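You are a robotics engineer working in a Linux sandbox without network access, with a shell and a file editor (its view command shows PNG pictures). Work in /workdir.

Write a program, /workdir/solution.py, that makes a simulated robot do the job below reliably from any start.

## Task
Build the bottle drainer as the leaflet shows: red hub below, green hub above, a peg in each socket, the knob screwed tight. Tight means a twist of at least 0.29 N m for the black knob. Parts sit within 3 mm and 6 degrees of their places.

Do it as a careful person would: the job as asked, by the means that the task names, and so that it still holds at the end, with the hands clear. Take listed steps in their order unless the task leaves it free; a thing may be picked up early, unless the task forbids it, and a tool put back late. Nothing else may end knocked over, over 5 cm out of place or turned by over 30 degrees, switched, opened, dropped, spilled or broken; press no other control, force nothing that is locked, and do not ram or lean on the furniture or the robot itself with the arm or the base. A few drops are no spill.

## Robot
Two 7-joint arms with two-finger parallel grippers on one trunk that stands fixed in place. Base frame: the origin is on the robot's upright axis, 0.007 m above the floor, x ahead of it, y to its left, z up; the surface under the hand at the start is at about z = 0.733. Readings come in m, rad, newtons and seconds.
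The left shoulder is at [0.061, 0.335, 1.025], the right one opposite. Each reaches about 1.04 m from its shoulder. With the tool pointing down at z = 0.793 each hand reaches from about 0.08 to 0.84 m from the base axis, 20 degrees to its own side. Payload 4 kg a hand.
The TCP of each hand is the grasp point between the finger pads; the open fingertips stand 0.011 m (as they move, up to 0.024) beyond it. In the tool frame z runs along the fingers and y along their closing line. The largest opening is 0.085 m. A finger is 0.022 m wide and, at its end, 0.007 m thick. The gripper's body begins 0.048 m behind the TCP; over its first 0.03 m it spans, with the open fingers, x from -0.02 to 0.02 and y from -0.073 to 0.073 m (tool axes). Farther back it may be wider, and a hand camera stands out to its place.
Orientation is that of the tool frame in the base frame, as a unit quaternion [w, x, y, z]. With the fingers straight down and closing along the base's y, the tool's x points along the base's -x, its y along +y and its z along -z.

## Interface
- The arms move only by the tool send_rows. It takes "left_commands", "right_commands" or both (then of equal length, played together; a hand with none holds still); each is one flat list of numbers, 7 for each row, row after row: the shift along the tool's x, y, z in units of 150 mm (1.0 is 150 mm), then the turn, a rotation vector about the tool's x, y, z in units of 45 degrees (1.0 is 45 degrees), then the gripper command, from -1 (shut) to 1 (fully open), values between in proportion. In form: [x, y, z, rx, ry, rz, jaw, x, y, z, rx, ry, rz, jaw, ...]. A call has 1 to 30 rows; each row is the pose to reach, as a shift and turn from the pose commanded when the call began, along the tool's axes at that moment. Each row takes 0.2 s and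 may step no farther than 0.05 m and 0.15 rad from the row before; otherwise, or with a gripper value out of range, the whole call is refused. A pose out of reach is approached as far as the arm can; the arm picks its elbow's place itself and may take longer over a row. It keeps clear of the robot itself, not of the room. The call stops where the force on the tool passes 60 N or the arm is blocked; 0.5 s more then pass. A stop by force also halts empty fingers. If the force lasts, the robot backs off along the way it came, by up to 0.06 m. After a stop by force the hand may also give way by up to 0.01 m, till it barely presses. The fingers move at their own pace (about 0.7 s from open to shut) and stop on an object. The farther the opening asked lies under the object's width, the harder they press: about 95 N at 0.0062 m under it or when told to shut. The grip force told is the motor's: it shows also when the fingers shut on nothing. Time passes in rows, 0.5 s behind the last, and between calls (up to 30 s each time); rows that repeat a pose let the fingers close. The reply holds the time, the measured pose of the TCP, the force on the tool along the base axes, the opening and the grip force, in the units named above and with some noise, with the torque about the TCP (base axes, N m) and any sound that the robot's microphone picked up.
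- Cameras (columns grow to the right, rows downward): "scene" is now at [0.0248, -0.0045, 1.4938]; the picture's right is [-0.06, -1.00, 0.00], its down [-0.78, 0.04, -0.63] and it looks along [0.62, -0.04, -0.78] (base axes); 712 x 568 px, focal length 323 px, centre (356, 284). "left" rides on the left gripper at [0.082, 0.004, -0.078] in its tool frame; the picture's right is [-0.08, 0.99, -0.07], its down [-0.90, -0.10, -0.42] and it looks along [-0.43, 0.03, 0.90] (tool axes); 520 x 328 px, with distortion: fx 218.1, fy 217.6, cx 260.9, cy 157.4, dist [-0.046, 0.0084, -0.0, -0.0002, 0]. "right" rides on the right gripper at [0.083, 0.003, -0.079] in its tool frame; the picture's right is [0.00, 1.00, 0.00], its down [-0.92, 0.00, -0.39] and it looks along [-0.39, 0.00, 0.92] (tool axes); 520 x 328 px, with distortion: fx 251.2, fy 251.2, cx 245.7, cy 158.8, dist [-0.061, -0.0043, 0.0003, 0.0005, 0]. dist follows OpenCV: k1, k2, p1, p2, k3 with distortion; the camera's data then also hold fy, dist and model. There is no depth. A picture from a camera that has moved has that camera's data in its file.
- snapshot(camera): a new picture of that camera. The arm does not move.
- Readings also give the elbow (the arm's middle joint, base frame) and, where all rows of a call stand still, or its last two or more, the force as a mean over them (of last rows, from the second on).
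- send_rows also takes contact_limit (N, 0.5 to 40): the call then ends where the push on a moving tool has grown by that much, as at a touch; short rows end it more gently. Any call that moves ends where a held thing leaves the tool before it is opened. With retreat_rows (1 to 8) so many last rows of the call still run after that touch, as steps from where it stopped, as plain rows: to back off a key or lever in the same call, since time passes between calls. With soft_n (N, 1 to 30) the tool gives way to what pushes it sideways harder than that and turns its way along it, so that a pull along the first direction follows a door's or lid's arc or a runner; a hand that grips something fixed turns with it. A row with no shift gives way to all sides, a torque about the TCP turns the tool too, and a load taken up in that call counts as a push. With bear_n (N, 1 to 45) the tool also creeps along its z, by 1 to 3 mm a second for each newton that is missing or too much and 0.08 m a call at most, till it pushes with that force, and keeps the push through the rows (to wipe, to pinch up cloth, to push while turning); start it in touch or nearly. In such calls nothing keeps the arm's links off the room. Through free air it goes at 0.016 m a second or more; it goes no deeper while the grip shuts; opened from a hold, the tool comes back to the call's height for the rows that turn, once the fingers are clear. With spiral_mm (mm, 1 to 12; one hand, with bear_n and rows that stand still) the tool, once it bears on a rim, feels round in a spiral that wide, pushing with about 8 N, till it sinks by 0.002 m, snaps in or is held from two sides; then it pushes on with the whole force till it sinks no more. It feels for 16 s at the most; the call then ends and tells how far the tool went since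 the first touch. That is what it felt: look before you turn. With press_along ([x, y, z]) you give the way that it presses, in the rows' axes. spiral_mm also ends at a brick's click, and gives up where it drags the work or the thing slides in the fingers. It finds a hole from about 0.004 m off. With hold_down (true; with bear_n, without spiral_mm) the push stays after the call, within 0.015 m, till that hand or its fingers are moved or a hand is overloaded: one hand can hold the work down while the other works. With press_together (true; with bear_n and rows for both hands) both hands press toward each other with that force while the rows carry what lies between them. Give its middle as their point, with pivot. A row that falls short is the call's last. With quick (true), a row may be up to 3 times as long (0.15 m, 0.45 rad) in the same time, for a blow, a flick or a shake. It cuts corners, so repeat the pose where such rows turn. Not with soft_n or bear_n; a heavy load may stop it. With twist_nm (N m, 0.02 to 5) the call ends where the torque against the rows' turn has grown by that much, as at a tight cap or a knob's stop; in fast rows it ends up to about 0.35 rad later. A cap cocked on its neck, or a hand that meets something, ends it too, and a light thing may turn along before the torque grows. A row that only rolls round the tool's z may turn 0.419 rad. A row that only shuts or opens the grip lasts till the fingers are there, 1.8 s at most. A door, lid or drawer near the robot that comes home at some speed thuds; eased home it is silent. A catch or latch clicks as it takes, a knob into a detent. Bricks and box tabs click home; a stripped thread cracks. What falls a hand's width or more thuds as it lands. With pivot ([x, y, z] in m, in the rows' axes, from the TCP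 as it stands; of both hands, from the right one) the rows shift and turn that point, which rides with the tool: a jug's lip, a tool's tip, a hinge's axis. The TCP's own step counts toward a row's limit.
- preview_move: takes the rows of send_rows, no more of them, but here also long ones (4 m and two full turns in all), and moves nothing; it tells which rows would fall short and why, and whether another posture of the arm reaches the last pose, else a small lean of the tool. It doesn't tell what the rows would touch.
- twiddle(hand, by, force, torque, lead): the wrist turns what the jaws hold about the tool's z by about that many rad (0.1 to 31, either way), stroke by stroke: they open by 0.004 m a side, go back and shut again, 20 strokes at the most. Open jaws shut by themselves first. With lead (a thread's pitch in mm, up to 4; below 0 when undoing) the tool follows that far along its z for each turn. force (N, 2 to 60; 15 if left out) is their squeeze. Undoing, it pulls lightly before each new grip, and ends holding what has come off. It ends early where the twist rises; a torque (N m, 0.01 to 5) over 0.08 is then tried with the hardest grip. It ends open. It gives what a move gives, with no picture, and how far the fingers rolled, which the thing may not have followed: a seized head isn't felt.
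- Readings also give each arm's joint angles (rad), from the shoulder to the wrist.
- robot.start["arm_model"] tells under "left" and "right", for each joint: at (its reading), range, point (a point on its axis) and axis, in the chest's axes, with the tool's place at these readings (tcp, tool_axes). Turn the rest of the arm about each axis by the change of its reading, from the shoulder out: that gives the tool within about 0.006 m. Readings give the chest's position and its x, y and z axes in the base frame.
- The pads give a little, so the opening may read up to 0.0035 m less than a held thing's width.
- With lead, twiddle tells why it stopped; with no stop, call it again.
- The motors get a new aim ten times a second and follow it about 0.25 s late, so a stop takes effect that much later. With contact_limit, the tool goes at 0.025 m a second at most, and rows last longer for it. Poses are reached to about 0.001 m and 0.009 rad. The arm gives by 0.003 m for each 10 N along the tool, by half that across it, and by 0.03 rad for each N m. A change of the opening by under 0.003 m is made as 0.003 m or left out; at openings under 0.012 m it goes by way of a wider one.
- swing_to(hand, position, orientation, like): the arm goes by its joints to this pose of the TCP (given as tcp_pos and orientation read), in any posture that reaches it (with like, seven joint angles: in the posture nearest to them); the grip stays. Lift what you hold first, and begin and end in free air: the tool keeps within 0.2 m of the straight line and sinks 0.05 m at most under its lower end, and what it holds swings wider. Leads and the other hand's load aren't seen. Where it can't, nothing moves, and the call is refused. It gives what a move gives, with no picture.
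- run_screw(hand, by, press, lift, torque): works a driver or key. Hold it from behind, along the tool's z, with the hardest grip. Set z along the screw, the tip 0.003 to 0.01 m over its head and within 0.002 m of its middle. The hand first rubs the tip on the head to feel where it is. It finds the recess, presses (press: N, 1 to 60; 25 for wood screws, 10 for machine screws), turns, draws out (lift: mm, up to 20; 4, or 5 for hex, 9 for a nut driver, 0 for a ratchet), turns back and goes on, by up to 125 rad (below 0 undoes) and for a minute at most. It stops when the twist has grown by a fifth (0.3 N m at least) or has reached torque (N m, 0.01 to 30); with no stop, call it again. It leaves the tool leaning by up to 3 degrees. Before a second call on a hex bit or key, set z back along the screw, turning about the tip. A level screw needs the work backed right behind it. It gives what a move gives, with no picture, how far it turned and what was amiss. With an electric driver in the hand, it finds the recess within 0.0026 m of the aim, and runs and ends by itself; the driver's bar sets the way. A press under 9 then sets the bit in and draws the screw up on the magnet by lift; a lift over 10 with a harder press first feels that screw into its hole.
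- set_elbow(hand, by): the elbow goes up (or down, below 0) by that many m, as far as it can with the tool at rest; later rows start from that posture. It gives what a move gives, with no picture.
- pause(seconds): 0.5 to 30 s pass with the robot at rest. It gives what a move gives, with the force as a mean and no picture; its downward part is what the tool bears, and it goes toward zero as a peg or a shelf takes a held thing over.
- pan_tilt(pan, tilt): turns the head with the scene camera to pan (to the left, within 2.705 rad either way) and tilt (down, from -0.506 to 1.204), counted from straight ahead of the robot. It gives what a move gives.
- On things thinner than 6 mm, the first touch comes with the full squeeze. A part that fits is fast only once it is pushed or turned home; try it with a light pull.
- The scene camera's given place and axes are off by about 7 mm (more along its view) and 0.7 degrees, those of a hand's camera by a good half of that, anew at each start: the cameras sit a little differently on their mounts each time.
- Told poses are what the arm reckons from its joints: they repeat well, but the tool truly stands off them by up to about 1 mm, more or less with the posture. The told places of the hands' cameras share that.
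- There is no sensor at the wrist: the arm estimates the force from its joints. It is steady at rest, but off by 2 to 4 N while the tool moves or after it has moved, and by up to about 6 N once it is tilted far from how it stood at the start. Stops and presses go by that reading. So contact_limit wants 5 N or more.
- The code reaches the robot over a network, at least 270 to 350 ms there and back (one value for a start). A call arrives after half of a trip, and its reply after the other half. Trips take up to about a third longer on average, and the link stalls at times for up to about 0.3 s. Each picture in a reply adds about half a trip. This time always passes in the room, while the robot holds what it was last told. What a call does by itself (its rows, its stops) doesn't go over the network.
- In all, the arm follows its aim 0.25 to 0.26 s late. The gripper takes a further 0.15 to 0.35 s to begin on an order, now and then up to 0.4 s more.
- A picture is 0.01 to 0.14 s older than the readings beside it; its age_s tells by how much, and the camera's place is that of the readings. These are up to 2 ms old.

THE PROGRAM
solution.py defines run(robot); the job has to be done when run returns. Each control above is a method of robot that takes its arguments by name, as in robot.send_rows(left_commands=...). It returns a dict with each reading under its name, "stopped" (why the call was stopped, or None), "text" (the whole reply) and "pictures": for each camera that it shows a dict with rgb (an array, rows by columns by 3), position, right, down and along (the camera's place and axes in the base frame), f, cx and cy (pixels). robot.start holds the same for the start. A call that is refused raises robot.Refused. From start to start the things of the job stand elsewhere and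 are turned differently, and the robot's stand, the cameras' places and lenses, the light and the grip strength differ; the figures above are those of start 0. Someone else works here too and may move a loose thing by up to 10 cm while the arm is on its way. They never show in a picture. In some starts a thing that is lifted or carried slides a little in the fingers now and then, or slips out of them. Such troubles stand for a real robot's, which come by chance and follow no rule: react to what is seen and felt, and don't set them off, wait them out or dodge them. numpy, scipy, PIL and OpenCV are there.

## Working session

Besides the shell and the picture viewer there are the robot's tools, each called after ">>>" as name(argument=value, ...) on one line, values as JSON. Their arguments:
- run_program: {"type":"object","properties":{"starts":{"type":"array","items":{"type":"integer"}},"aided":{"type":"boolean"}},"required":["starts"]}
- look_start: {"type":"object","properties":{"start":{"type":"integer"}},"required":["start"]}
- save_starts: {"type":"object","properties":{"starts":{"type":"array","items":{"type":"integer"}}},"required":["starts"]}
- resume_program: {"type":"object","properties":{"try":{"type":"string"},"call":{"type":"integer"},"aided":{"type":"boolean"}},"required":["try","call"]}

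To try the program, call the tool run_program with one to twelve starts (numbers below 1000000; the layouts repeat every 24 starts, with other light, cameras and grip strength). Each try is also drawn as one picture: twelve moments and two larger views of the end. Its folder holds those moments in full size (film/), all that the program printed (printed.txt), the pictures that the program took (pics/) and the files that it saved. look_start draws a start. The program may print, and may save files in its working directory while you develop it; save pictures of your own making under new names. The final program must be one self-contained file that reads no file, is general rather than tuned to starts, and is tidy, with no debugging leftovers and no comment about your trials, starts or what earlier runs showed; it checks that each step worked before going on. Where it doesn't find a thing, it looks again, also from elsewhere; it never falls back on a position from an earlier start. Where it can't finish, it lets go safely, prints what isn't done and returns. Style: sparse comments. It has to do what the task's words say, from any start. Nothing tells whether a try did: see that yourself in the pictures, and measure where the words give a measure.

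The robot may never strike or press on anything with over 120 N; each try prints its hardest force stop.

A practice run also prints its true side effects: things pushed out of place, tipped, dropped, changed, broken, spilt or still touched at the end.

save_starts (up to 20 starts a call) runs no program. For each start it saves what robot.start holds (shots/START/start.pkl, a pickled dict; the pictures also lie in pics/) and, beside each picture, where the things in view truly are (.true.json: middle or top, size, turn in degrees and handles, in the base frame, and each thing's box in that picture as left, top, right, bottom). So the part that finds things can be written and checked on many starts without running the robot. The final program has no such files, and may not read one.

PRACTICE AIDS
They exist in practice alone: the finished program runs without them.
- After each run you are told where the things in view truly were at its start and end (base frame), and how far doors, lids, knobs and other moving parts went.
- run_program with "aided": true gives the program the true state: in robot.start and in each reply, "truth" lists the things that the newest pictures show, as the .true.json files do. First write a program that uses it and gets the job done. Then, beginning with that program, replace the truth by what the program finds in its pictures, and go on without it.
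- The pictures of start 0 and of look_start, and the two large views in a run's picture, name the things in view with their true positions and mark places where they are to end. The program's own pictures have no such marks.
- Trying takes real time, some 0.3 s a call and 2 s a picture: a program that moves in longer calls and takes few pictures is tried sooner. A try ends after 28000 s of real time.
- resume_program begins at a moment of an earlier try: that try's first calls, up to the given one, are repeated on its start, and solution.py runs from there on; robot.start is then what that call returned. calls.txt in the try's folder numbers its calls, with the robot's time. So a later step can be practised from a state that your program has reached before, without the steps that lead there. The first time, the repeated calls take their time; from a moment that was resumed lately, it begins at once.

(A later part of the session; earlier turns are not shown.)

```bash
cd /workdir && cat src/60_arms.py src/70_bench.py
```

```text
# ---------------------------------------------------------------- moving the arms

class Snag(Exception):
    """A step didn't work out."""


def thin(poses, count):
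    """At most count of the poses, the last among them."""
    return poses[::-1][::-(-len(poses) // count)][::-1]


class Link:
    """The robot with its newest readings and its cameras."""

    def __init__(self, robot):
        self.robot, self.readings = robot, robot.start
        self.cameras = {name: Camera(robot.start, name) for name in ("scene", *HANDS)}

    def move(self, control, **arguments):
        try:
            self.readings = getattr(self.robot, control)(**arguments)
        except self.robot.Refused as refusal:
            raise Snag(f"the robot refused a move: {refusal}") from None
        return self.readings

    def look(self, name):
        return View(self.cameras[name], self.robot.snapshot(camera=name)["pictures"][name], self.readings)


class Arm:
    """aim is the pose last commanded, from which rows count; held is a thing in the tool frame."""

    def __init__(self, link, hand):
        self.link, self.hand, self.camera = link, hand, link.cameras[hand]
        self.shoulder = shoulder_of(link.readings, hand)
        self.aim, self.opening, self.held = self.pose, WIDE_OPEN, None

    def reading(self, name):
        return np.array(self.link.readings[f"{self.hand}_{name}"])

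    @property
    def pose(self):
        return tool_pose(self.link.readings, self.hand)

    @property
    def home(self):
        """A pose off to the arm's own side, out of the scene camera's way."""
        bearing = 1.1 * np.sign(self.shoulder[1])
        roll = bearing + np.pi - np.clip(sum(self.wrist), -1.8, 1.8)
        return self.shoulder + 0.49 * heading(bearing) + 0.06 * UP, attitude(np.zeros(3), roll)

    @property
    def load(self):
        return self.held.placed(*self.pose)

    @property
    def has_dropped(self):
        return self.held is not None and self.reading("width") < 0.006

    @property
    def wrist(self):
        """Swing and spin of the wrist, as they would be with the elbow in its usual place."""
        joints = self.reading("joint angles") * JOINT_SIGNS[self.hand]
        swing = wrap(Posture(self.shoulder, *self.pose).swing + np.pi * (joints[5] < 0))
        return swing, joints[4] + joints[6] - swing

    @property
    def spheres(self):
        spheres = hand_spheres(min(float(self.reading("width")), WIDE_OPEN))
        return spheres if self.held is None else np.vstack([spheres, thing_spheres(self.held)])

    def rows(self, P, R):
        p, frame = self.aim
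        turns = rotvec(frame.T @ R)
        for last, turn in zip(turns, turns[1:]):
            if norm(turn - 2 * np.pi * unit(turn) - last) < norm(turn - last):
                turn -= 2 * np.pi * unit(turn)
        jaw = np.full(len(P), np.clip(2 * self.opening / WIDE_OPEN - 1, -1, 1))
        rows = np.column_stack([(P - p) @ frame / 0.15, turns / rad(45), jaw])
        return {self.hand + "_commands": rows.ravel().tolist()}

    def can_follow(self, poses, onward=()):
        P, R = map(np.array, zip(*thin(poses, 30 - len(onward)), *onward))
        try:
            reply = self.link.robot.preview_move(**self.rows(P, R))
        except self.link.robot.Refused:
            return False
        return not any("fall short" in key for key in reply)

    def follow(self, P, R, **options):
        """Plays the poses; tells whether they ran to their end."""
        for part in np.array_split(np.arange(len(P)), -(-len(P) // 30)):
            reply = self.link.move("send_rows", **self.rows(P[part], R[part]), **options)
            if "left the tool" in str(reply["stopped"]):
                self.link.move("pause", seconds=1.0)
            (p, frame), last = self.pose, part[-1]
            lag, twist = p - P[last], rotvec(frame @ R[last].T)
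            if self.has_dropped:
                self.aim = p, frame
                raise Snag(f"the {self.held.name} has slipped from the fingers")
            if reply["stopped"] or any("out of reach" in key for key in reply):
                self.aim = p, frame
                return False
            share = 1.0 if "bear_n" in options or norm(lag) > 0.01 or norm(twist) > 0.04 else 0.25
            self.aim = P[last] + share * lag, rot(share * twist) @ R[last]
        return True

    def straight(self, p, R=None, step=0.03, exact=False, **options):
        """A straight move; an exact one makes up for how far the tool now stands off its aim."""
        (start, frame), (origin, measured) = self.aim, self.pose if exact else self.aim
        shift, turn = p - origin, np.zeros(3) if R is None else rotvec(R @ measured.T)
        shares = np.linspace(0, 1, int(max(norm(shift) / step, norm(turn) / 0.12)) + 2)[1:, None]
        return self.follow(start + shares * shift, rot(shares * turn) @ frame, **options)

    def back_off(self):
        self.straight(self.aim[0] - STAND_OFF * self.aim[1][:, 2], step=0.015)

    def set_jaws(self, opening):
        if opening != self.opening:
            self.opening = opening
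            self.straight(self.aim[0])

    def swing(self, p, R):
        """Goes there by the joints, into the usual posture."""
        x, y, z, w = Rotation.from_matrix(R).as_quat().tolist()
        like = Posture(self.shoulder, p, R).joints(self.hand).tolist()
        with suppress(Snag):
            self.link.move("swing_to", hand=self.hand, position=p.tolist(), orientation=[w, x, y, z], like=like)
            self.aim = self.pose


# ---------------------------------------------------------------- keeping track of the table

class Bench:
    """The robot, what it knows of the things before it, and how it moves and looks among them."""

    def __init__(self, robot):
        self.link = Link(robot)
        self.arms = [Arm(self.link, hand) for hand in HANDS]
        self.shoulders = {arm: arm.shoulder for arm in self.arms}
        self.rng = np.random.default_rng(0)
        self.table, self.base = 0.74, None
        self.things, self.lost, self.places = [], [], []
        self.clutter = [Box([0.8, 0, self.table], [0.55, 1.0, 0.15])]

    def other(self, arm):
        return self.arms[arm is self.arms[0]]

    def family(self, thing):
        return [thing] + [part for child in self.things if child.seat and child.seat.host is thing
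                          for part in self.family(child)]

    def vacant(self, shape):
        taken = {thing.seat for thing in self.things}
        return [seat for thing in self.things for seat in thing.seats if seat.takes is shape and seat not in taken]

    def solids(self, *excluded):
        things = self.things + [arm.load for arm in self.arms if arm.held not in (None, *excluded)]
        return [solid for thing in things if thing not in excluded for solid in thing.solids]

    def keep_out(self, thing):
        """The space that a thing may take up if someone has moved it."""
        tops = np.array([part.top for part in self.family(thing)]) - thing.p
        return Cylinder(thing.p, thing.p + max(*tops[:, 2], 0.02) * UP, 0.11 + norm(tops[:, :2], axis=1).max())

    def room(self, *excluded, mover=None):
        groups = [thing.bulk for thing in self.things if thing not in excluded]
        groups += [[self.keep_out(thing)] for thing in self.lost]
        if mover:
            other = self.other(mover)
            groups.append(arm_solids(self.link.readings, other.hand) + (other.load.bulk if other.held else []))
        return Room(self.table, groups, self.clutter)

    def shift(self, thing, found):
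        """Gives the thing a new pose and takes along all that sits on it."""
        for part in reversed(self.family(thing)):
            part.take_pose(part.seen_from(thing.p, thing.R).placed(found.p, found.R))

    def miss(self, thing):
        """Notes that a thing has to be looked for; gives the snag to raise."""
        thing.seat, thing.fitted = None, False
        self.lost.append(thing)
        return Snag(f"the {thing.name} isn't where it should be")

    def route(self, arm, goal):
        return Route(self.room(mover=arm), arm.spheres, arm.shoulder, arm.wrist, arm.aim, goal, self.rng)

    def travel(self, arm, goal, onward=()):
        """Goes to the goal if there is a clear way to it and the arm can go on from there."""
        route = self.route(arm, goal)
        P, R = route.poses(0.04, 0.14)
        return route.clear and arm.can_follow([*zip(P, R)], onward) and arm.follow(P, R)

    def park(self, arm):
        for _ in range(4):
            if norm(arm.pose[0] - arm.home[0]) < 0.02 or self.travel(arm, arm.home):
                break
            route = self.route(arm, arm.home)
            if route.clear:
                arm.follow(*route.poses(0.03, 0.1))
            else:
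                arm.back_off()
        if min(arm.reading("joint angles")[[1, 5]]) < 0:
            arm.swing(*arm.home)

    def park_both(self):
        for arm in self.arms:
            self.park(arm)

    def look_at(self, point, distance, unlike=(), through=(), arm=None, along=-UP):
        """A picture from the given hand, or else from the empty hand that suits best."""
        viewers = [arm] if arm else [viewer for viewer in self.arms if not viewer.held]
        solids = self.solids(*through) + (arm_solids(self.link.readings, self.other(arm).hand) if arm else [])
        for farther in (1, 1.2, 1.45):
            options = [viewpoints(viewer, self.room(mover=arm), solids, point, farther * distance, along, unlike)
                       for viewer in viewers]
            for _, viewer, pose in sorted(sum(options, []), key=first):
                if not arm:
                    self.park(self.other(viewer))
                if self.travel(viewer, pose):
                    return self.link.look(viewer.hand)
        raise Snag("no hand gets to a place to look from")

    def find_base(self):
        self.park_both()
        pan, tilt = self.link.robot.start["head pan, tilt"]
        for turn in (0, 0.35, -0.35):
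            if abs(self.link.readings["head pan, tilt"][0] - pan - turn) > 0.1:
                self.link.move("pan_tilt", pan=pan + turn, tilt=tilt)
            scene = self.link.look("scene")
            for p, _ in spots(scene, "red", self.table + 0.02, 0.09, 0.135, [], 3):
                guess = Thing("base", BASE, p - 0.02 * UP, np.eye(3), 0.97)
                base = settle(guess, [scene], [], 0.02, 0, STANDING * [1, 1, 10, 1, 1, 1])
                if agreement(base, [scene], [])[0] > 0.45:
                    return scene, base
        raise Snag("the base isn't to be seen")

    def measure_base(self):
        """Finds the base and calibrates all cameras on it. Gives it with the pictures, the scene camera's first."""
        start = self.link.robot.start
        for name, camera in self.link.cameras.items():
            camera.fix = np.zeros(6)
            if name in HANDS:
                seat_camera(View(camera, start["pictures"][name], start))
        scene, early = self.find_base()
        self.things, self.lost, views = [early, find_leaflet(early, [scene], early.solids)], [early], []
        for arm in self.arms:
            own, beside = [], early.p + [0, 0.09 * np.sign(arm.shoulder[1]), 0.06]
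            for point, distance in [(beside, 0.35)] * 3 + [(early.p + 0.13 * UP, 0.26)]:
                own.append(self.look_at(point, distance, own, [early], arm))
            views += own
            self.park(arm)
        scene, rough = self.find_base()
        if norm(scene.project(rough.point(TRAY_RIM * UP)) - scene.project(early.point(TRAY_RIM * UP))) > 1.2:
            raise Snag("the base was moved while the robot looked at it")

        guesses = [Thing("base", BASE, [*rough.p[:2], self.table + rise], np.eye(3), scale)
                   for rise in np.linspace(-0.018, 0.018, 7) for scale in (0.92, 0.97, 1.02)]
        base = best_shift(guesses, views, [], disc(0.045, 0.004), 3)[1]
        calibrate(views, [base], (6, 5, 4, 3))
        base = post_yaw(base, views, [])
        sights = [unit(thing.point(TRAY_RIM * UP) - scene.eye) for thing in (rough, base)]
        scene.camera.fix[3:] += turn_onto(*sights) @ scene.R
        calibrate([scene, *views], [base], (3, 2, 1.5))
        if min(agreement(base, [view], [])[0] for view in views) < LIKELY:
            raise Snag("the pictures of the base don't agree")
        return base, [scene, *views]

    def survey(self):
        base, views = self.measure_base()
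        leaflet = find_leaflet(base, views[:1], base.solids)
        self.things, self.lost, found, missing = [base, leaflet], [], {base: base}, []
        for name, shape in [("block", BLOCK), ("block", BLOCK), ("red hub", RED_HUB), ("green hub", GREEN_HUB),
                            ("knob", KNOB)]:
            parts = with_pegs(Thing(name, shape, base.p, np.eye(3), base.scale))
            score, whole = search(group(parts), views, base.p[2], self.solids())
            if score > LIKELY:
                self.things += parts
                self.shift(parts[0], whole)
                found[parts[0]] = whole
            else:
                self.lost.append(parts[0])
                missing += parts
        calibrate(views, list(found.values()), (3, 2, 1.5, 1.5))
        for thing, whole in found.items():
            self.shift(thing, whole)
            for part in self.family(thing):
                part.scale = base.scale
        leaflet.take_pose(refine(leaflet, views, self.solids(leaflet), STANDING, reaches=(5, 3, 2)))
        self.base, self.table, self.places = base, base.p[2], [thing.p for thing in found]
        self.clutter = clutter(views[0], self.table, [solid for thing in self.things for solid in thing.bulk])
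        self.things += missing

    def rating(self, thing, views):
        """Agreement and visible share of a thing with all that sits on it."""
        parts = self.family(thing)
        return agreement(group(parts), views, self.solids(*parts))

    def track(self, thing, views):
        """Fits all that a thing stands with to new pictures; false if they show that it is gone."""
        parts = self.family(thing.root)
        whole, solids = group(parts), self.solids(*parts)
        if agreement(whole, views, solids)[1] < 0.15:
            return True
        fit = refine(whole, views, solids, SETTLED, pivot=whole.middle)
        if agreement(fit, views, solids)[0] < SURE:
            fit = better(fit, settle(whole, views, solids, 0.02, rad(10)), views, solids, 0.1)
        if agreement(fit, views, solids)[0] < (0.42 if whole.fallen else 0.5):
            return False
        self.shift(parts[0], fit)
        for hub in parts[1:]:
            if hub.shape in BORES and self.rating(hub, views)[1] > 0.25:
                self.take_up_play(hub, views)
        return whole.fallen or self.rating(parts[0], views)[0] > LIKELY

    def verify(self, thing, views):
        if not self.track(thing, views):
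            raise self.miss(thing.root)

    def take_up_play(self, hub, views):
        parts = self.family(hub)
        whole, solids, sigma = group(parts), self.solids(*parts), [0.0002, 0.0002, 0, 0, 0, 0.02]
        turned = best_pose(whole, views, solids, STILL, np.outer(spread(0.1, 0.012), UP), whole.p, 1.5)
        fits = [refine(guess, views, solids, sigma) for guess in (whole, turned)]
        self.shift(hub, better(*fits, views, solids, 0.05))

    def glance(self):
        """Checks in the scene camera whether someone has moved a thing."""
        scene = self.link.look("scene")
        for thing in self.things:
            if thing.seat or thing.shape in (LEAFLET, PEG) or thing.fallen:
                continue
            parts = self.family(thing)
            whole, solids = group(parts), self.solids(*parts)
            score, seen = agreement(refine(whole, [scene], solids, SETTLED), [scene], solids)
            if score < 0.45 and seen > 0.6:
                new_score, found = search(whole, [scene], self.table, solids)
                if new_score > max(LIKELY, score + 0.2) and norm(found.p - thing.p) > 0.015:
                    raise self.miss(thing)

    def find(self, thing, views):
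        """The pose of a missing thing that the pictures confirm best: in a seat, standing or fallen."""
        parts = self.family(thing)
        whole, solids = group(parts), self.solids(*parts)
        seated = [in_seat(seat.holding(thing), seat, views, solids) for seat in self.vacant(thing.shape)]
        found = [(0.0, None)]
        if thing.shape is not PEG:
            found += [surest(seated, views, solids), search(whole, views, self.table, solids)]
        if max(found, key=first)[0] < SURE and whole.shape in OPENINGS and len(views) > 1:
            traces, floors = Traces(thing, views, self.table, solids), self.base.point(np.outer([0, TRAY_FLOOR], UP))
            fallen = [fit_freely(guess, views, solids, floors[:, 2]) for guess in [thing, *traces.guesses(self.rng)]]
            found += [(traces.score(fit) + 0.05 * (fit in seated), fit) for fit in seated + fallen]
        return max(found, key=first)

    def locate(self, thing):
        """Looks for a thing from ever more places, beginning where it was last."""
        parts, last = self.family(thing), thing.at(thing.p)
        self.park_both()
        scene, views = self.link.look("scene"), []
        places = [thing.p] * 3 + [self.base.p] * 3
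        places += [np.array([x, y, self.table]) for x in (0.72, 0.45) for y in (0, -0.3, 0.3) for _ in range(2)]
        for place in places:
            score, found = self.find(thing, [*views[:3], scene])
            if score > 0.5:
                self.shift(thing, found)
                with suppress(Snag):
                    for count in range(2):
                        views.insert(0, self.look_at(found.middle, 0.29, views[:count], parts))
                    score, found = self.find(thing, [*views[:2], scene])
                    if score > LIKELY:
                        return self.recover(thing, found)
                self.shift(thing, last)
            with suppress(Snag):
                views.insert(0, self.look_at(place, 0.4, views[:2], parts))
        raise Snag(f"the {thing.name} isn't to be found")

    def recover(self, thing, found):
        self.shift(thing, found)
        self.lost.remove(thing)
        thing.seat = next((seat for seat in self.vacant(thing.shape) if seat.contains(thing)), None)
        thing.fitted = thing.shape is not KNOB and self.is_home(thing)

    def is_home(self, thing):
        return thing.seat is not None and thing.root is self.base and thing.seat.height(thing) < 0.003


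def with_pegs(thing):
    """The thing, and the pegs that a block comes with."""
    parts = [thing]
    for seat in thing.seats if thing.shape is BLOCK else []:
        parts.append(seat.holding(Thing("peg", PEG, thing.p, thing.R, thing.scale)))
        parts[-1].seat = seat
    return parts
```

```bash
cd /workdir && cat src/20_parts.py src/40_search.py
```

```text
# ---------------------------------------------------------------- the parts, at nominal size

PEG_LENGTH, PEG_RADIUS, PEG_CHAMFER = 0.125, 0.006, 0.002
HUB_HEIGHT, HUB_RADIUS = 0.085, 0.0225
SOCKET_RING, SOCKET_HEIGHT, SOCKET_LEAN, SOCKET_DEPTH = 0.0458, 0.038, rad(40), 0.0277
TRAY_RADIUS, TRAY_RIM, TRAY_FLOOR, BOSS_TOP = 0.108, 0.0245, 0.0105, 0.030
POST_TOP, STUD_TOP = 0.200, 0.211
KNOB_HEIGHT, KNOB_RADIUS, KNOB_ENTRY, THREAD_PITCH = 0.034, 0.021, 0.0033, 0.00125
BLOCK_HALF, BLOCK_FLOOR = np.array([0.070, 0.044, 0.019]), 0.008
BLOCK_HOLES = np.array([[x, y, BLOCK_FLOOR] for x in (-0.05, 0, 0.05) for y in (-0.024, 0.024)])
PAD_HALF = np.array([0.0106, 0.0035, 0.01845])
GRAZE = 0.003  # how much closer than to other things the fingers may come to a surface that parts lie on


class Shape:
    """Sharp edges, round limbs (cylinder, samples) and solids of a part; origin at its foot."""

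    def __init__(self, edges, limbs, solids, height, period, bulk=None):
        self.points = np.vstack([e[0] for e in edges])
        self.tangents = np.vstack([e[1] for e in edges])
        self.limbs, self.solids, self.bulk = limbs, solids, bulk or solids
        self.height, self.period = height, period


def socket(index):
    """Mouth and frame (z outward) of a hub's socket."""
    turn = about(UP, index * np.pi / 3)
    return turn @ [SOCKET_RING, 0, SOCKET_HEIGHT], turn @ about(Y, SOCKET_LEAN)


def hub_shape(bore_phase):
    body = Cylinder(0 * UP, HUB_HEIGHT * UP, HUB_RADIUS)
    edges = [circle(body.b, HUB_RADIUS, 36), circle(body.a, HUB_RADIUS, 12)]
    edges += loop(polygon(HUB_HEIGHT, 0.0132, 6, bore_phase), 4)
    limbs = [(body, 10)]
    for mouth, frame in map(socket, range(6)):
        axis = frame[:, 2]
        edges += [circle(mouth, 0.010, 12, axis), circle(mouth, 0.0064, 10, axis)]
        limbs.append((Cylinder(mouth - 0.034 * axis, mouth, 0.010), 5))
    return Shape(edges, limbs, [limb for limb, _ in limbs], HUB_HEIGHT, np.pi / 3)


def base_shape():
    foot, shoulder = polygon(BOSS_TOP, 0.0127, 6), polygon(0.195, 0.0127, 6)
    stud = Cylinder(POST_TOP * UP, STUD_TOP * UP, 0.004)
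    edges = [circle(TRAY_RIM * UP, TRAY_RADIUS, 72), circle(TRAY_FLOOR * UP, 0.0958, 30),
             circle(0.027 * UP, 0.036, 20), circle(stud.b, stud.radius, 6)]
    edges += loop(shoulder, 5) + loop(polygon(POST_TOP, 0.0088, 6), 2)
    edges += [line(a, b, 10) for a, b in zip(foot, shoulder)]
    post = [Box(0.0975 * UP, [0.00635, 0.011, 0.0975], about(UP, k * np.pi / 3)) for k in range(3)]
    solids = post + [Cylinder(0 * UP, 0.027 * UP, 0.036), Cylinder(0.1 * UP, POST_TOP * UP, 0.0078), stud]
    solids += [Box(R @ [0.1015, 0, 0.012], [0.001, 0.0275, 0.0115], R) for R in about(UP, rad(np.arange(0, 360, 30)))]
    rim = polygon(TRAY_RIM - 0.008, TRAY_RADIUS - 0.005, 12)
    bulk = [Cylinder(0 * UP, (TRAY_FLOOR - GRAZE) * UP, TRAY_RADIUS), Cylinder(0 * UP, BOSS_TOP * UP, 0.036),
            Cylinder(0 * UP, POST_TOP * UP, 0.0125), stud]
    bulk += [Cylinder(a, b, 0.008) for a, b in zip(rim, np.roll(rim, 1, 0))]
    return Shape(edges, [(stud, 2)], solids, STUD_TOP, np.pi / 3, bulk)


def peg_shape():
    rod, whole = (Cylinder(inset * UP, (PEG_LENGTH - inset) * UP, PEG_RADIUS) for inset in (PEG_CHAMFER, 0))
    core = Cylinder(whole.a, whole.b, PEG_RADIUS - PEG_CHAMFER)
    ends = [circle(end, part.radius, 12) for part in (rod, core) for end in (part.a, part.b)]
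    return Shape(ends, [(rod, 16)], [rod, core], PEG_LENGTH, None, [whole])


def knob_shape():
    top, under = polygon(KNOB_HEIGHT - 0.0003, KNOB_RADIUS - 0.0003, 8), polygon(0.017, KNOB_RADIUS - 0.0003, 8)
    edges = loop(top, 5) + loop(under, 2) + [circle(0 * UP, 0.0168, 24)]
    edges += [line(a, b, 2) for a, b in zip(under, top)]
    head = Cylinder(0.017 * UP, KNOB_HEIGHT * UP, 0.0194)
    solids = [head, Cylinder(0 * UP, 0.004 * UP, 0.0168), Cylinder(0 * UP, 0.02 * UP, 0.013)]
    return Shape(edges, [], solids, KNOB_HEIGHT, np.pi / 4, [Cylinder(0 * UP, head.b, 0.02)])


def block_shape():
    top = np.array([[1, 1, 2], [1, -1, 2], [-1, -1, 2], [-1, 1, 2]]) * BLOCK_HALF
    holes = [circle(hole * [1, 1, 0] + top[0] * UP, 0.0068, 8) for hole in BLOCK_HOLES]
    box, lowered = (Box((BLOCK_HALF - inset) * UP, BLOCK_HALF) for inset in (0, GRAZE))
    return Shape(loop(top, 8) + holes, [], [box], 2 * BLOCK_HALF[2], np.pi, [lowered])


def fingertip(width):
    """How far the fingertips stand beyond the TCP at this opening."""
    return np.sqrt(0.05715 ** 2 - (width / 2 - 0.005) ** 2) - 0.0323


def finger_shape(width):
    tip, edges, solids = fingertip(width), [], []
    for side in (-1, 1):
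        pad = Box([0, side * (width / 2 + PAD_HALF[1]), tip - PAD_HALF[2]], PAD_HALF)
        for a, b, count in (((0.7, -1, 1), (-0.7, -1, 1), 10), ((1, -0.47, 0.8), (1, -0.47, -1), 12),
                            ((1, 1, 0.8), (1, 1, -1), 12), ((-1, -1, 0.8), (-1, -1, -1), 12),
                            ((1, -0.47, -1), (1, 1, -1), 5)):
            edges.append(line(*(pad.centre + PAD_HALF * [1, side, 1] * np.array([a, b])), count))
        solids += [pad,
                   Box([0, side * (width / 2 + 0.012), tip - 0.03], [0.008, 0.005, 0.022]),
                   Box([0, side * (width / 2 + 0.018), tip - 0.072], [0.014, 0.016, 0.034]),
                   Box([0, side * (width / 2 + 0.026), tip - 0.08], [0.02, 0.026, 0.032])]
    return Shape(edges, [], solids, 0.0, None)


def leaflet_shape():
    """An A3 board that leans back along its x, before the wall."""
    lean = about(Y, rad(30))
    corners = np.array([[0, 0.21, 0], [0, -0.21, 0], [0, -0.21, 0.297], [0, 0.21, 0.297]]) @ lean.T
    board = Box(lean @ [0.01, 0, 0.1485], [0.01, 0.21, 0.1485], lean)
    prop, wall = Box([0.11, 0, 0.05], [0.05, 0.21, 0.05]), Box([0.33, 0, 0.5], [0.1, 0.6, 0.5])
    return Shape(loop(corners, 30), [], [board], 0.257, 2 * np.pi,
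                 [Box(board.centre, board.half + 0.004, lean), prop, wall])


BASE, PEG, KNOB, BLOCK, LEAFLET = base_shape(), peg_shape(), knob_shape(), block_shape(), leaflet_shape()
BORES = {hub_shape(phase): phase for phase in (np.pi / 6, 0.0)}
RED_HUB, GREEN_HUB = BORES


class Thing:
    """A shape at a pose. It may sit in a seat on another thing; fitted means that it is found to be home there."""

    def __init__(self, name, shape, p, R, scale):
        self.name, self.shape, self.p, self.R, self.scale = name, shape, np.array(p, float), R, scale
        self.seat, self.fitted = None, False

    def at(self, p, R=None):
        return Thing(self.name, self.shape, p, self.R if R is None else R, self.scale)

    def placed(self, p, R):
        return self.at(p + R @ self.p, R @ self.R)

    def seen_from(self, p, R):
        return self.at((self.p - p) @ R, R.T @ self.R)

    def take_pose(self, other):
        self.p, self.R = other.p, rot(rotvec(other.R))

    def point(self, local):
        return self.p + np.asarray(local) @ self.R.T * self.scale

    def nudge(self, shift, turn, pivot):
        R = rot(turn)
        self.p, self.R = pivot + shift + R @ (self.p - pivot), R @ self.R

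    def aligned(self, axis):
        return self.at(self.p, rot(turn_onto(self.axis, axis)) @ self.R)

    def flipped(self):
        return self.at(self.top, self.R @ about(Y, np.pi))

    @cached_property
    def seats(self):
        if self.shape is BLOCK:
            return [Seat(self, PEG, hole, np.eye(3), 2 * BLOCK_HALF[2] - BLOCK_FLOOR) for hole in BLOCK_HOLES]
        if self.shape in BORES:
            return [Seat(self, PEG, p - SOCKET_DEPTH * R[:, 2], R, SOCKET_DEPTH) for p, R in map(socket, range(6))]
        if self.shape is BASE:
            hubs = [Seat(self, hub, level * UP, about(UP, -BORES[hub]), STUD_TOP - level, np.pi / 3)
                    for hub, level in ((RED_HUB, BOSS_TOP), (GREEN_HUB, BOSS_TOP + HUB_HEIGHT))]
            return hubs + [Seat(self, KNOB, (STUD_TOP - KNOB_ENTRY) * UP, np.eye(3), KNOB_ENTRY)]
        return []

    @property
    def root(self):
        return self if self.seat is None else self.seat.host.root

    @property
    def axis(self):
        return self.R[:, 2]

    @property
    def fallen(self):
        return self.seat is None and bool(self.axis[2] < 0.95)

    @property
    def top(self):
        return self.point(UP * self.shape.height)

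    @property
    def middle(self):
        return (self.p + self.top) / 2

    @property
    def solids(self):
        return [s.placed(self.p, self.R, self.scale) for s in self.shape.solids]

    @property
    def bulk(self):
        return [s.placed(self.p, self.R, self.scale) for s in self.shape.bulk]

    def contour(self, eye):
        """Edge points and tangents that the thing itself doesn't hide from the eye."""
        local_eye = (eye - self.p) @ self.R / self.scale
        limbs = [limb.outline(local_eye, count) for limb, count in self.shape.limbs]
        points = np.vstack([self.shape.points] + [limb[0] for limb in limbs])
        tangents = np.vstack([self.shape.tangents] + [limb[1] for limb in limbs])
        keep = ~hidden(points, local_eye, self.shape.solids)
        return self.point(points[keep]), tangents[keep] @ self.R.T


TABLE = Thing("table", None, np.zeros(3), np.eye(3), 1.0)


class Seat:
    """A place on a host that takes one shape; it goes in by depth, in any turn that is a multiple of period."""

    def __init__(self, host, takes, p, R, depth, period=None):
        self.host, self.takes, self.p, self.R = host, takes, p, R
        self.depth, self.period = depth * host.scale, period

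    @property
    def way_out(self):
        return UP if self.host is TABLE else self.host.R @ self.R[:, 2]

    def holding(self, thing):
        return thing.at(self.host.point(self.p), self.host.R @ self.R)

    def resting(self, thing):
        """The part as it lies here once let go: a leaning peg sags in its socket."""
        goal = self.holding(thing)
        thing = thing.aligned(goal.axis).at(goal.p)
        if self.host.shape in BORES:
            thing.nudge(0, rad(3.9) * np.cross(UP, thing.axis), thing.point(SOCKET_DEPTH / 2 * UP))
        return thing

    def height(self, thing):
        return (thing.p - self.host.point(self.p)) @ self.way_out

    def contains(self, thing):
        height = self.height(thing)
        beside = norm(thing.p - self.host.point(self.p) - height * self.way_out)
        return beside < 0.008 and -0.01 < height < self.depth and angle_between(thing.axis, self.way_out) < 0.25


def group(parts):
    """The parts as one rigid thing, in the frame of the first."""
    host, edges, limbs, solids = parts[0], [], [], []
    if len(parts) == 1:
        return host
    for part in parts:
        p, R = (part.p - host.p) @ host.R / host.scale, host.R.T @ part.R
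        edges.append((p + part.shape.points @ R.T, part.shape.tangents @ R.T))
        limbs += [(limb.placed(p, R), count) for limb, count in part.shape.limbs]
        solids += [solid.placed(p, R) for solid in part.shape.solids]
    shape = Shape(edges, limbs, solids, host.shape.height, host.shape.period)
    return Thing(host.name, shape, host.p, host.R, host.scale)


# ---------------------------------------------------------------- finding things

CELL = 0.004
GRID = np.stack(np.meshgrid(np.arange(0.16, 1.12, CELL), np.arange(-0.8, 0.8, CELL), [0.0], indexing="ij"), -1)[:, :, 0]
SURE, LIKELY = 0.7, 0.55
# how freely a fit may shift and turn a thing
STANDING = np.array([0.01, 0.01, 0.0007, 0, 0, 0.2])
LYING = np.array([0.01, 0.01, 0, 0, 0, 0.2])
SETTLED = np.array([0.0015, 0.0015, 0.0003, 0, 0, 0.02])
SEATED = np.array([0.0005, 0.0005, 0.002, 0.02, 0.02, 0.05])
GRIPPED = np.array([0.001, 0.0003, 0.001, 0.006, 0.01, 0.006])
FREE = np.array([0.005, 0.005, 0.005, 0.2, 0.2, 0.2])
# colour, height at which it shows, radius of the patch, radius of its surroundings
LOOKS = {"base": ("red", 0.02, 0.09, 0.135), "red hub": ("red", 0.04, 0.035, 0.075),
         "green hub": ("green", 0.04, 0.035, 0.075), "knob": ("black", 0.02, 0.02, 0.04),
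         "peg": ("white", 0.006, 0.006, 0.03)}


def tint(view, colour):
    """How red, green, white or black each pixel is."""
    r, g, b = np.moveaxis(np.log(view.smooth + 10), 2, 0)
    if colour == "red":
        return r - g
    if colour == "green":
        return g - r
    if colour == "white":
        return np.minimum(np.minimum(r, g), b)
    return 0.5 * b - 1.5 * np.maximum(r, g)


def peak_cells(score, radius, count):
    """The grid cells of the highest local maxima."""
    size = 2 * int(radius / CELL) + 1
    cells = np.argwhere((score >= cv2.dilate(score, np.ones((size, size)))) & (score > 0))
    return sorted(map(tuple, cells), key=lambda cell: -score[cell])[:count]


def shifted(plan, offset):
    move = np.array([[1, 0, -offset[1] / CELL], [0, 1, -offset[0] / CELL]])
    return cv2.warpAffine(plan, move, plan.shape[1::-1], borderMode=cv2.BORDER_REPLICATE)


def in_sight(view, z, solids):
    coarse = GRID[::2, ::2] + z * UP
    mask = view.sees(coarse.reshape(-1, 3), solids).reshape(coarse.shape[:2]).astype(np.uint8)
    return cv2.resize(mask, GRID.shape[1::-1], interpolation=cv2.INTER_NEAREST) > 0


def spots(view, colour, z, inner, outer, solids, count):
    """Places at height z where a patch of that colour stands out from its surroundings."""
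    plan = sample(tint(view, colour), view.project(GRID + z * UP))
    fine = cv2.GaussianBlur(plan, (0, 0), 1.2)
    around = np.sort([shifted(fine, offset) for offset in polygon(0, outer, 12)], 0)
    score = (cv2.GaussianBlur(plan, (0, 0), inner / CELL / 2) - around[8]) * in_sight(view, z, solids)
    return [(GRID[cell] + z * UP, float(score[cell])) for cell in peak_cells(score, outer / 2, count)]


def settle(guess, views, solids, radius, yaw_range=None, sigma=STANDING):
    """Searches round a guess, sliding it over the table and turning it, then fits it closely."""
    pixel = min(norm(guess.middle - v.eye) / v.focal[0] for v in views)
    arm = max(norm((guess.point(guess.shape.points) - guess.middle)[:, :2], axis=1).max(), 0.01)
    step = max(2 * pixel, radius / 10)
    if yaw_range is None:
        yaw_range = (guess.shape.period or 0) / 2
    turns = np.outer(spread(yaw_range, 1.5 * step / arm), UP)
    found = best_pose(guess, views, solids, disc(radius, step), turns, guess.middle, step / pixel)
    if step > 3 * pixel:
        return settle(found, views, solids, 2 * step, min(yaw_range, 2 * step / arm), sigma)
    return refine(found, views, solids, sigma, pivot=found.middle)


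def post_yaw(base, views, solids):
    """Turns the base to where its six-sided post fits best."""
    guesses = [base.at(base.p, about(UP, a)) for a in rad(np.arange(0, 60, 3))]
    return best_shift(guesses, views, solids, disc(0.001, 0.0005), 1.0)[1]


def block_guesses(view, z, solids, count):
    """Places and turns at which six thin white uprights stand in two rows."""
    width = 2 * int(2 * PEG_RADIUS * view.focal[0] / (view.eye[2] - z - PEG_LENGTH)) + 1
    ridge = np.minimum(cv2.morphologyEx(tint(view, "white"), cv2.MORPH_TOPHAT, np.ones((width, width))), 0.7)
    layers = np.sort([sample(ridge, view.project(GRID + (z + h) * UP)) for h in np.linspace(0.045, 0.125, 8)], 0)
    below = sample(ridge, view.project(GRID + (z + 0.015) * UP))
    upright = cv2.GaussianBlur(layers[:6].mean(0) - 0.2 * below, (0, 0), 0.7) * in_sight(view, z + 0.08, solids)
    upright -= cv2.GaussianBlur(upright, (0, 0), 5)
    turns = about(UP, rad(np.arange(0, 180, 5)))
    scores = np.array([sum(shifted(upright, 0.97 * R @ hole) for hole in BLOCK_HOLES) for R in turns])
    return [(GRID[i, j] + z * UP, turns[scores[:, i, j].argmax()]) for i, j in peak_cells(scores.max(0), 0.03, count)]


def overlaps(thing, solids):
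    centres = np.array([solid.centre for solid in thing.solids])
    return any(solid.distance(centres).min() < 0.002 for solid in solids)


def sightings(model, view, table, solids):
    """Where the model may stand on the table in one picture, with scores, the best first."""
    model = model.aligned(UP).at([*model.p[:2], table])
    if model.name == "block":
        near = best_shift([model], [view], solids, disc(0.11, CELL), 2.0)[1]
        places = [(p, R @ about(UP, turn)) for p, R in block_guesses(view, table, solids, 8) for turn in (0, np.pi)]
        guesses = [(settle(model.at(*place), [view], solids, 0.012, 0.1), 0.5) for place in [(near.p, near.R), *places]]
    else:
        colour, height, inner, outer = LOOKS[model.name]
        guesses = [(settle(model.at(p - height * UP), [view], solids, 0.02), value)
                   for p, value in spots(view, colour, table + height, inner, outer, solids, 8)]
    scored = [(agreement(thing, [view], solids)[0] + min(value, 0.3) - 0.3, thing) for thing, value in guesses
              if not overlaps(thing, solids)]
    return sorted(scored, key=first, reverse=True)


def search(model, views, table, solids):
    """The sighting that all the pictures together confirm best, with its score."""
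    best = 0.0, None
    for view in views:
        guesses = [settle(thing, views, solids, 0.008, 0.15)
                   for score, thing in sightings(model, view, table, solids)[:4] if score > 0.45]
        best = max(best, surest(guesses, views, solids), key=first)
        if best[0] > SURE:
            break
    return best


def in_seat(thing, seat, views, solids):
    """The part fitted into the seat, as deep as the pictures show it to be."""
    home = refine(seat.resting(thing), views, solids, SEATED, seat.holding(thing).R)
    raised = best_shift([home], views, solids, np.outer(np.arange(0, seat.depth, 0.001), home.axis), 1.0)[1]
    return better(home, refine(raised, views, solids, SEATED, home.R), views, solids, 0.08)


class Traces:
    """Where pictures speak for a missing part (patches of its colour that nothing known accounts for) or against it."""

    def __init__(self, model, views, table, solids):
        self.views, self.table, self.solids, self.model = views, table, solids, model.seen_from(model.middle, model.R)
        rods = [*zip(self.model.bulk, [12] + [2] * 6)]
        self.centres, self.axes = np.hstack([line(rod.a, rod.b, count) for rod, count in rods])
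        self.radii = np.array([[rod.radius] for rod, count in rods for _ in range(count)])
        colour, _, _, size = LOOKS[model.name]
        alike = [solid for solid in solids if colour == "red" or solid.centre[2] > table + 0.03]
        self.maps = []
        for view in views:
            kernel = np.ones((2 * int(0.6 * size * view.focal[0] / (view.eye[2] - table)) + 1,) * 2)
            vote = np.minimum(cv2.morphologyEx(tint(view, colour), cv2.MORPH_TOPHAT, kernel) / 0.35 - 1, 1.5)
            vote[np.where(vote > 0, view.covered(alike), view.covered(solids))] = 0
            self.maps.append(cv2.GaussianBlur(vote, (0, 0), 0.7))

    def merit(self, middle, R):
        """How much more the part's outline holds of those patches than its surroundings do."""
        back = np.swapaxes(R, -1, -2)
        centres, axes, total = middle[..., None, :] + self.centres @ back, self.axes @ back, 0
        for votes, view in zip(self.maps, self.views):
            sides = np.multiply.outer([-0.5, 0.5, -1.7, 1.7], unit(np.cross(axes, centres - view.eye)) * self.radii)
            found = sample(votes, view.project(centres + sides))
            total += found[:2].mean(0) - np.maximum(found[2:], 0).mean(0)
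        return np.where(centres[..., 2] > self.table, total, -1).mean(-1)

    def score(self, thing):
        """How sure it is that the part lies like this, by its edges and colour; it has to rest on something."""
        centres, merit = thing.middle + self.centres @ thing.R.T, self.merit(thing.middle, thing.R)
        gaps = np.min([centres[:, 2] - self.table] + [solid.distance(centres) for solid in self.solids], 0)
        if np.min(gaps - self.radii[:, 0]) > 0.008 or merit < (0.8 if thing.shape is PEG else 0):
            return 0.0
        return surest([thing], self.views, self.solids)[0] + 0.03 * (min(merit, 2.5) - 1)

    def guesses(self, rng, count=500):
        """Poses in any attitude that the pictures speak for together, found by random trial."""
        heights = np.arange(0.006, 0.2, 0.006)
        layers = GRID + (self.table + heights)[:, None, None, None] * UP
        odds = sum(sample(votes, view.project(layers)) for votes, view in zip(self.maps, self.views))
        odds = odds / (1 + 5 * heights[:, None, None]) * rng.uniform(0.9, 1, GRID.shape[:2])
        odds[heights > 0.05] *= np.min([norm((GRID - solid.centre)[..., :2], axis=2) for solid in self.solids], 0) < 0.08
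        seeds = [layers[odds[:, i, j].argmax(), i, j] for i, j in peak_cells(odds.max(0), 0.012, count // 3)]
        if not seeds:
            return []
        P, R = np.resize(seeds, (count, 3)), rot(rng.normal(size=(12 * count, 3)) * 3)
        R[::2] = rot(turn_onto(R[::2, :, 2], unit(R[::2, :, 2] * [1, 1, 0]))) @ R[::2]
        R = R.reshape(count, -1, 3, 3)
        R = R[np.arange(count), self.merit(P[:, None], R).argmax(1)]
        merit = self.merit(P, R)
        for stride in np.geomspace(1, 0.08, 40):
            shifts, turns, slides = rng.normal(size=(3, count, 3)) * rng.random((3, count, 1)) * stride
            tried_P, tried_R = P + 0.008 * shifts + 0.04 * slides[:, :1] * R[:, :, 2], rot(0.8 * turns) @ R
            tried = self.merit(tried_P, tried_R)
            gain = tried > merit
            P[gain], R[gain], merit[gain] = tried_P[gain], tried_R[gain], tried[gain]
        guesses = []
        while len(guesses) < 24 and merit.max() > 0.2:
            i = merit.argmax()
            guesses.append(self.model.placed(P[i], R[i]))
            merit[(norm(P - P[i], axis=1) < 0.02) & (angle_between(R[:, :, 2], R[i, :, 2]) < 0.4)] = 0
        return guesses


def fit_freely(guess, views, solids, floors):
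    """Fits a rough pose closely, first searching along and about the part's axis. A peg tends to lie flat."""
    for _ in range(2):
        turns = np.outer(spread((guess.shape.period or 0) / 2, 0.1), guess.axis)
        guess = best_pose(guess, views, solids, np.outer(spread(0.015, 0.001), guess.axis), turns, guess.middle, 2.0)
        guess = refine(guess, views, solids, FREE, pivot=guess.middle, reaches=(4, 2.5, 1.5))
    if guess.shape is not PEG:
        return guess
    flat = guess.aligned(unit(guess.axis * [1, 1, 0]))
    sink = min(guess.middle[2] - PEG_RADIUS * guess.scale - floors, key=abs)
    if abs(guess.axis[2]) < 0.1 and abs(sink) < 0.007:
        flat = refine(flat.at(flat.p + guess.middle - flat.middle - sink * UP), views, solids, LYING, pivot=flat.middle)
        guess = better(flat, guess, views, solids, 0.08)
    guess = guess.flipped() if guess.axis[2] < 0 else guess
    return guess.at(guess.p, about(UP, np.arctan2(guess.axis[1], guess.axis[0]))).aligned(guess.axis)


def fit_in_grip(load, tool, views, solids, may_shift):
    """Fits a held part that may have turned between the pads, and shifted too."""
    p, R = tool
    pitches, rolls = (spread(0.5, 0.012), [0]) if load.shape is PEG else (spread(0.4, 0.08), spread(0.27, 0.09))
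    turns = [pitch * R[:, 1] + roll * load.axis for pitch in pitches for roll in rolls]
    shifts = disc(0.045, 0.002, R[:, 0], R[:, 2]) if may_shift else STILL
    found = best_pose(load, views, solids, shifts, turns, p, 2.5 if may_shift else 1.0)
    return refine(found, views, solids, GRIPPED * (3 if may_shift else [0.7, 1, 0.7, 1, 3, 1]), R, p)


def clutter(view, table, solids):
    """Cylinders over small things on the table that are not parts of the job."""
    plan = cv2.GaussianBlur(np.log(sample(view.smooth, view.project(GRID + (table + 0.02) * UP)) + 10), (0, 0), 1.5)
    unlike = np.sort([norm(plan - shifted(plan, offset), axis=2) for offset in polygon(0, 0.065, 12)], 0)[2]
    free = cv2.erode(in_sight(view, table + 0.02, solids).astype(np.uint8), np.ones((9, 9)))
    score = cv2.GaussianBlur(np.float32((unlike > 0.45) * free), (0, 0), 2.5) - 0.5
    feet = [GRID[cell] + table * UP for cell in peak_cells(score, 0.02, 20)]
    return [Cylinder(foot, foot + 0.1 * UP, 0.045) for foot in feet]


def find_leaflet(base, views, solids):
    """The board behind the base: bright within its outline and darker outside it."""
    best = -1.0, None
    shifts = disc(0.27, 0.008) + [0.25, 0, 0]
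    for yaw in rad(np.arange(-45, 46, 3)):
        guess = Thing("leaflet", LEAFLET, base.p, about(UP, yaw), 1.0)
        edge = guess.point(LEAFLET.points[::3])
        inward = 0.01 * np.cross(LEAFLET.tangents[::3], LEAFLET.solids[0].R[:, 0]) @ guess.R.T
        step = 0
        for view in views:
            white = tint(view, "white")
            inner, outer = (sample(white, view.project(edge + d + shifts[:, None])) for d in (inward, -inward))
            step = step + np.clip(inner - outer, -0.3, 0.6).mean(1) + 0.3 * inner.mean(1)
        if step.max() > best[0]:
            best = step.max(), guess.at(base.p + shifts[step.argmax()])
    return refine(best[1], views, solids, STANDING, reaches=(5, 3, 2))


def seat_camera(view):
    """First correction of a hand camera's place, from where it sees its own open fingers."""
    layers = [disc(0.01, 0.0008, *view.R.T[:2]) + depth * view.R[:, 2] for depth in np.arange(-0.016, 0.017, 0.002)]
    covering, view.robot = view.robot, []
    fingers = best_shift([view.fingers], [view], [], np.vstack(layers), 2.0)[1]
    fingers = refine(fingers, [view], [], [0.01] * 3 + [0.01] * 3)
    found = agreement(fingers, [view], [])[0] > 0.55
    view.robot = covering
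    if found:
        view.camera.fix[:3] += (view.fingers.p - fingers.p) @ view.R
        view.place()
    return found
```

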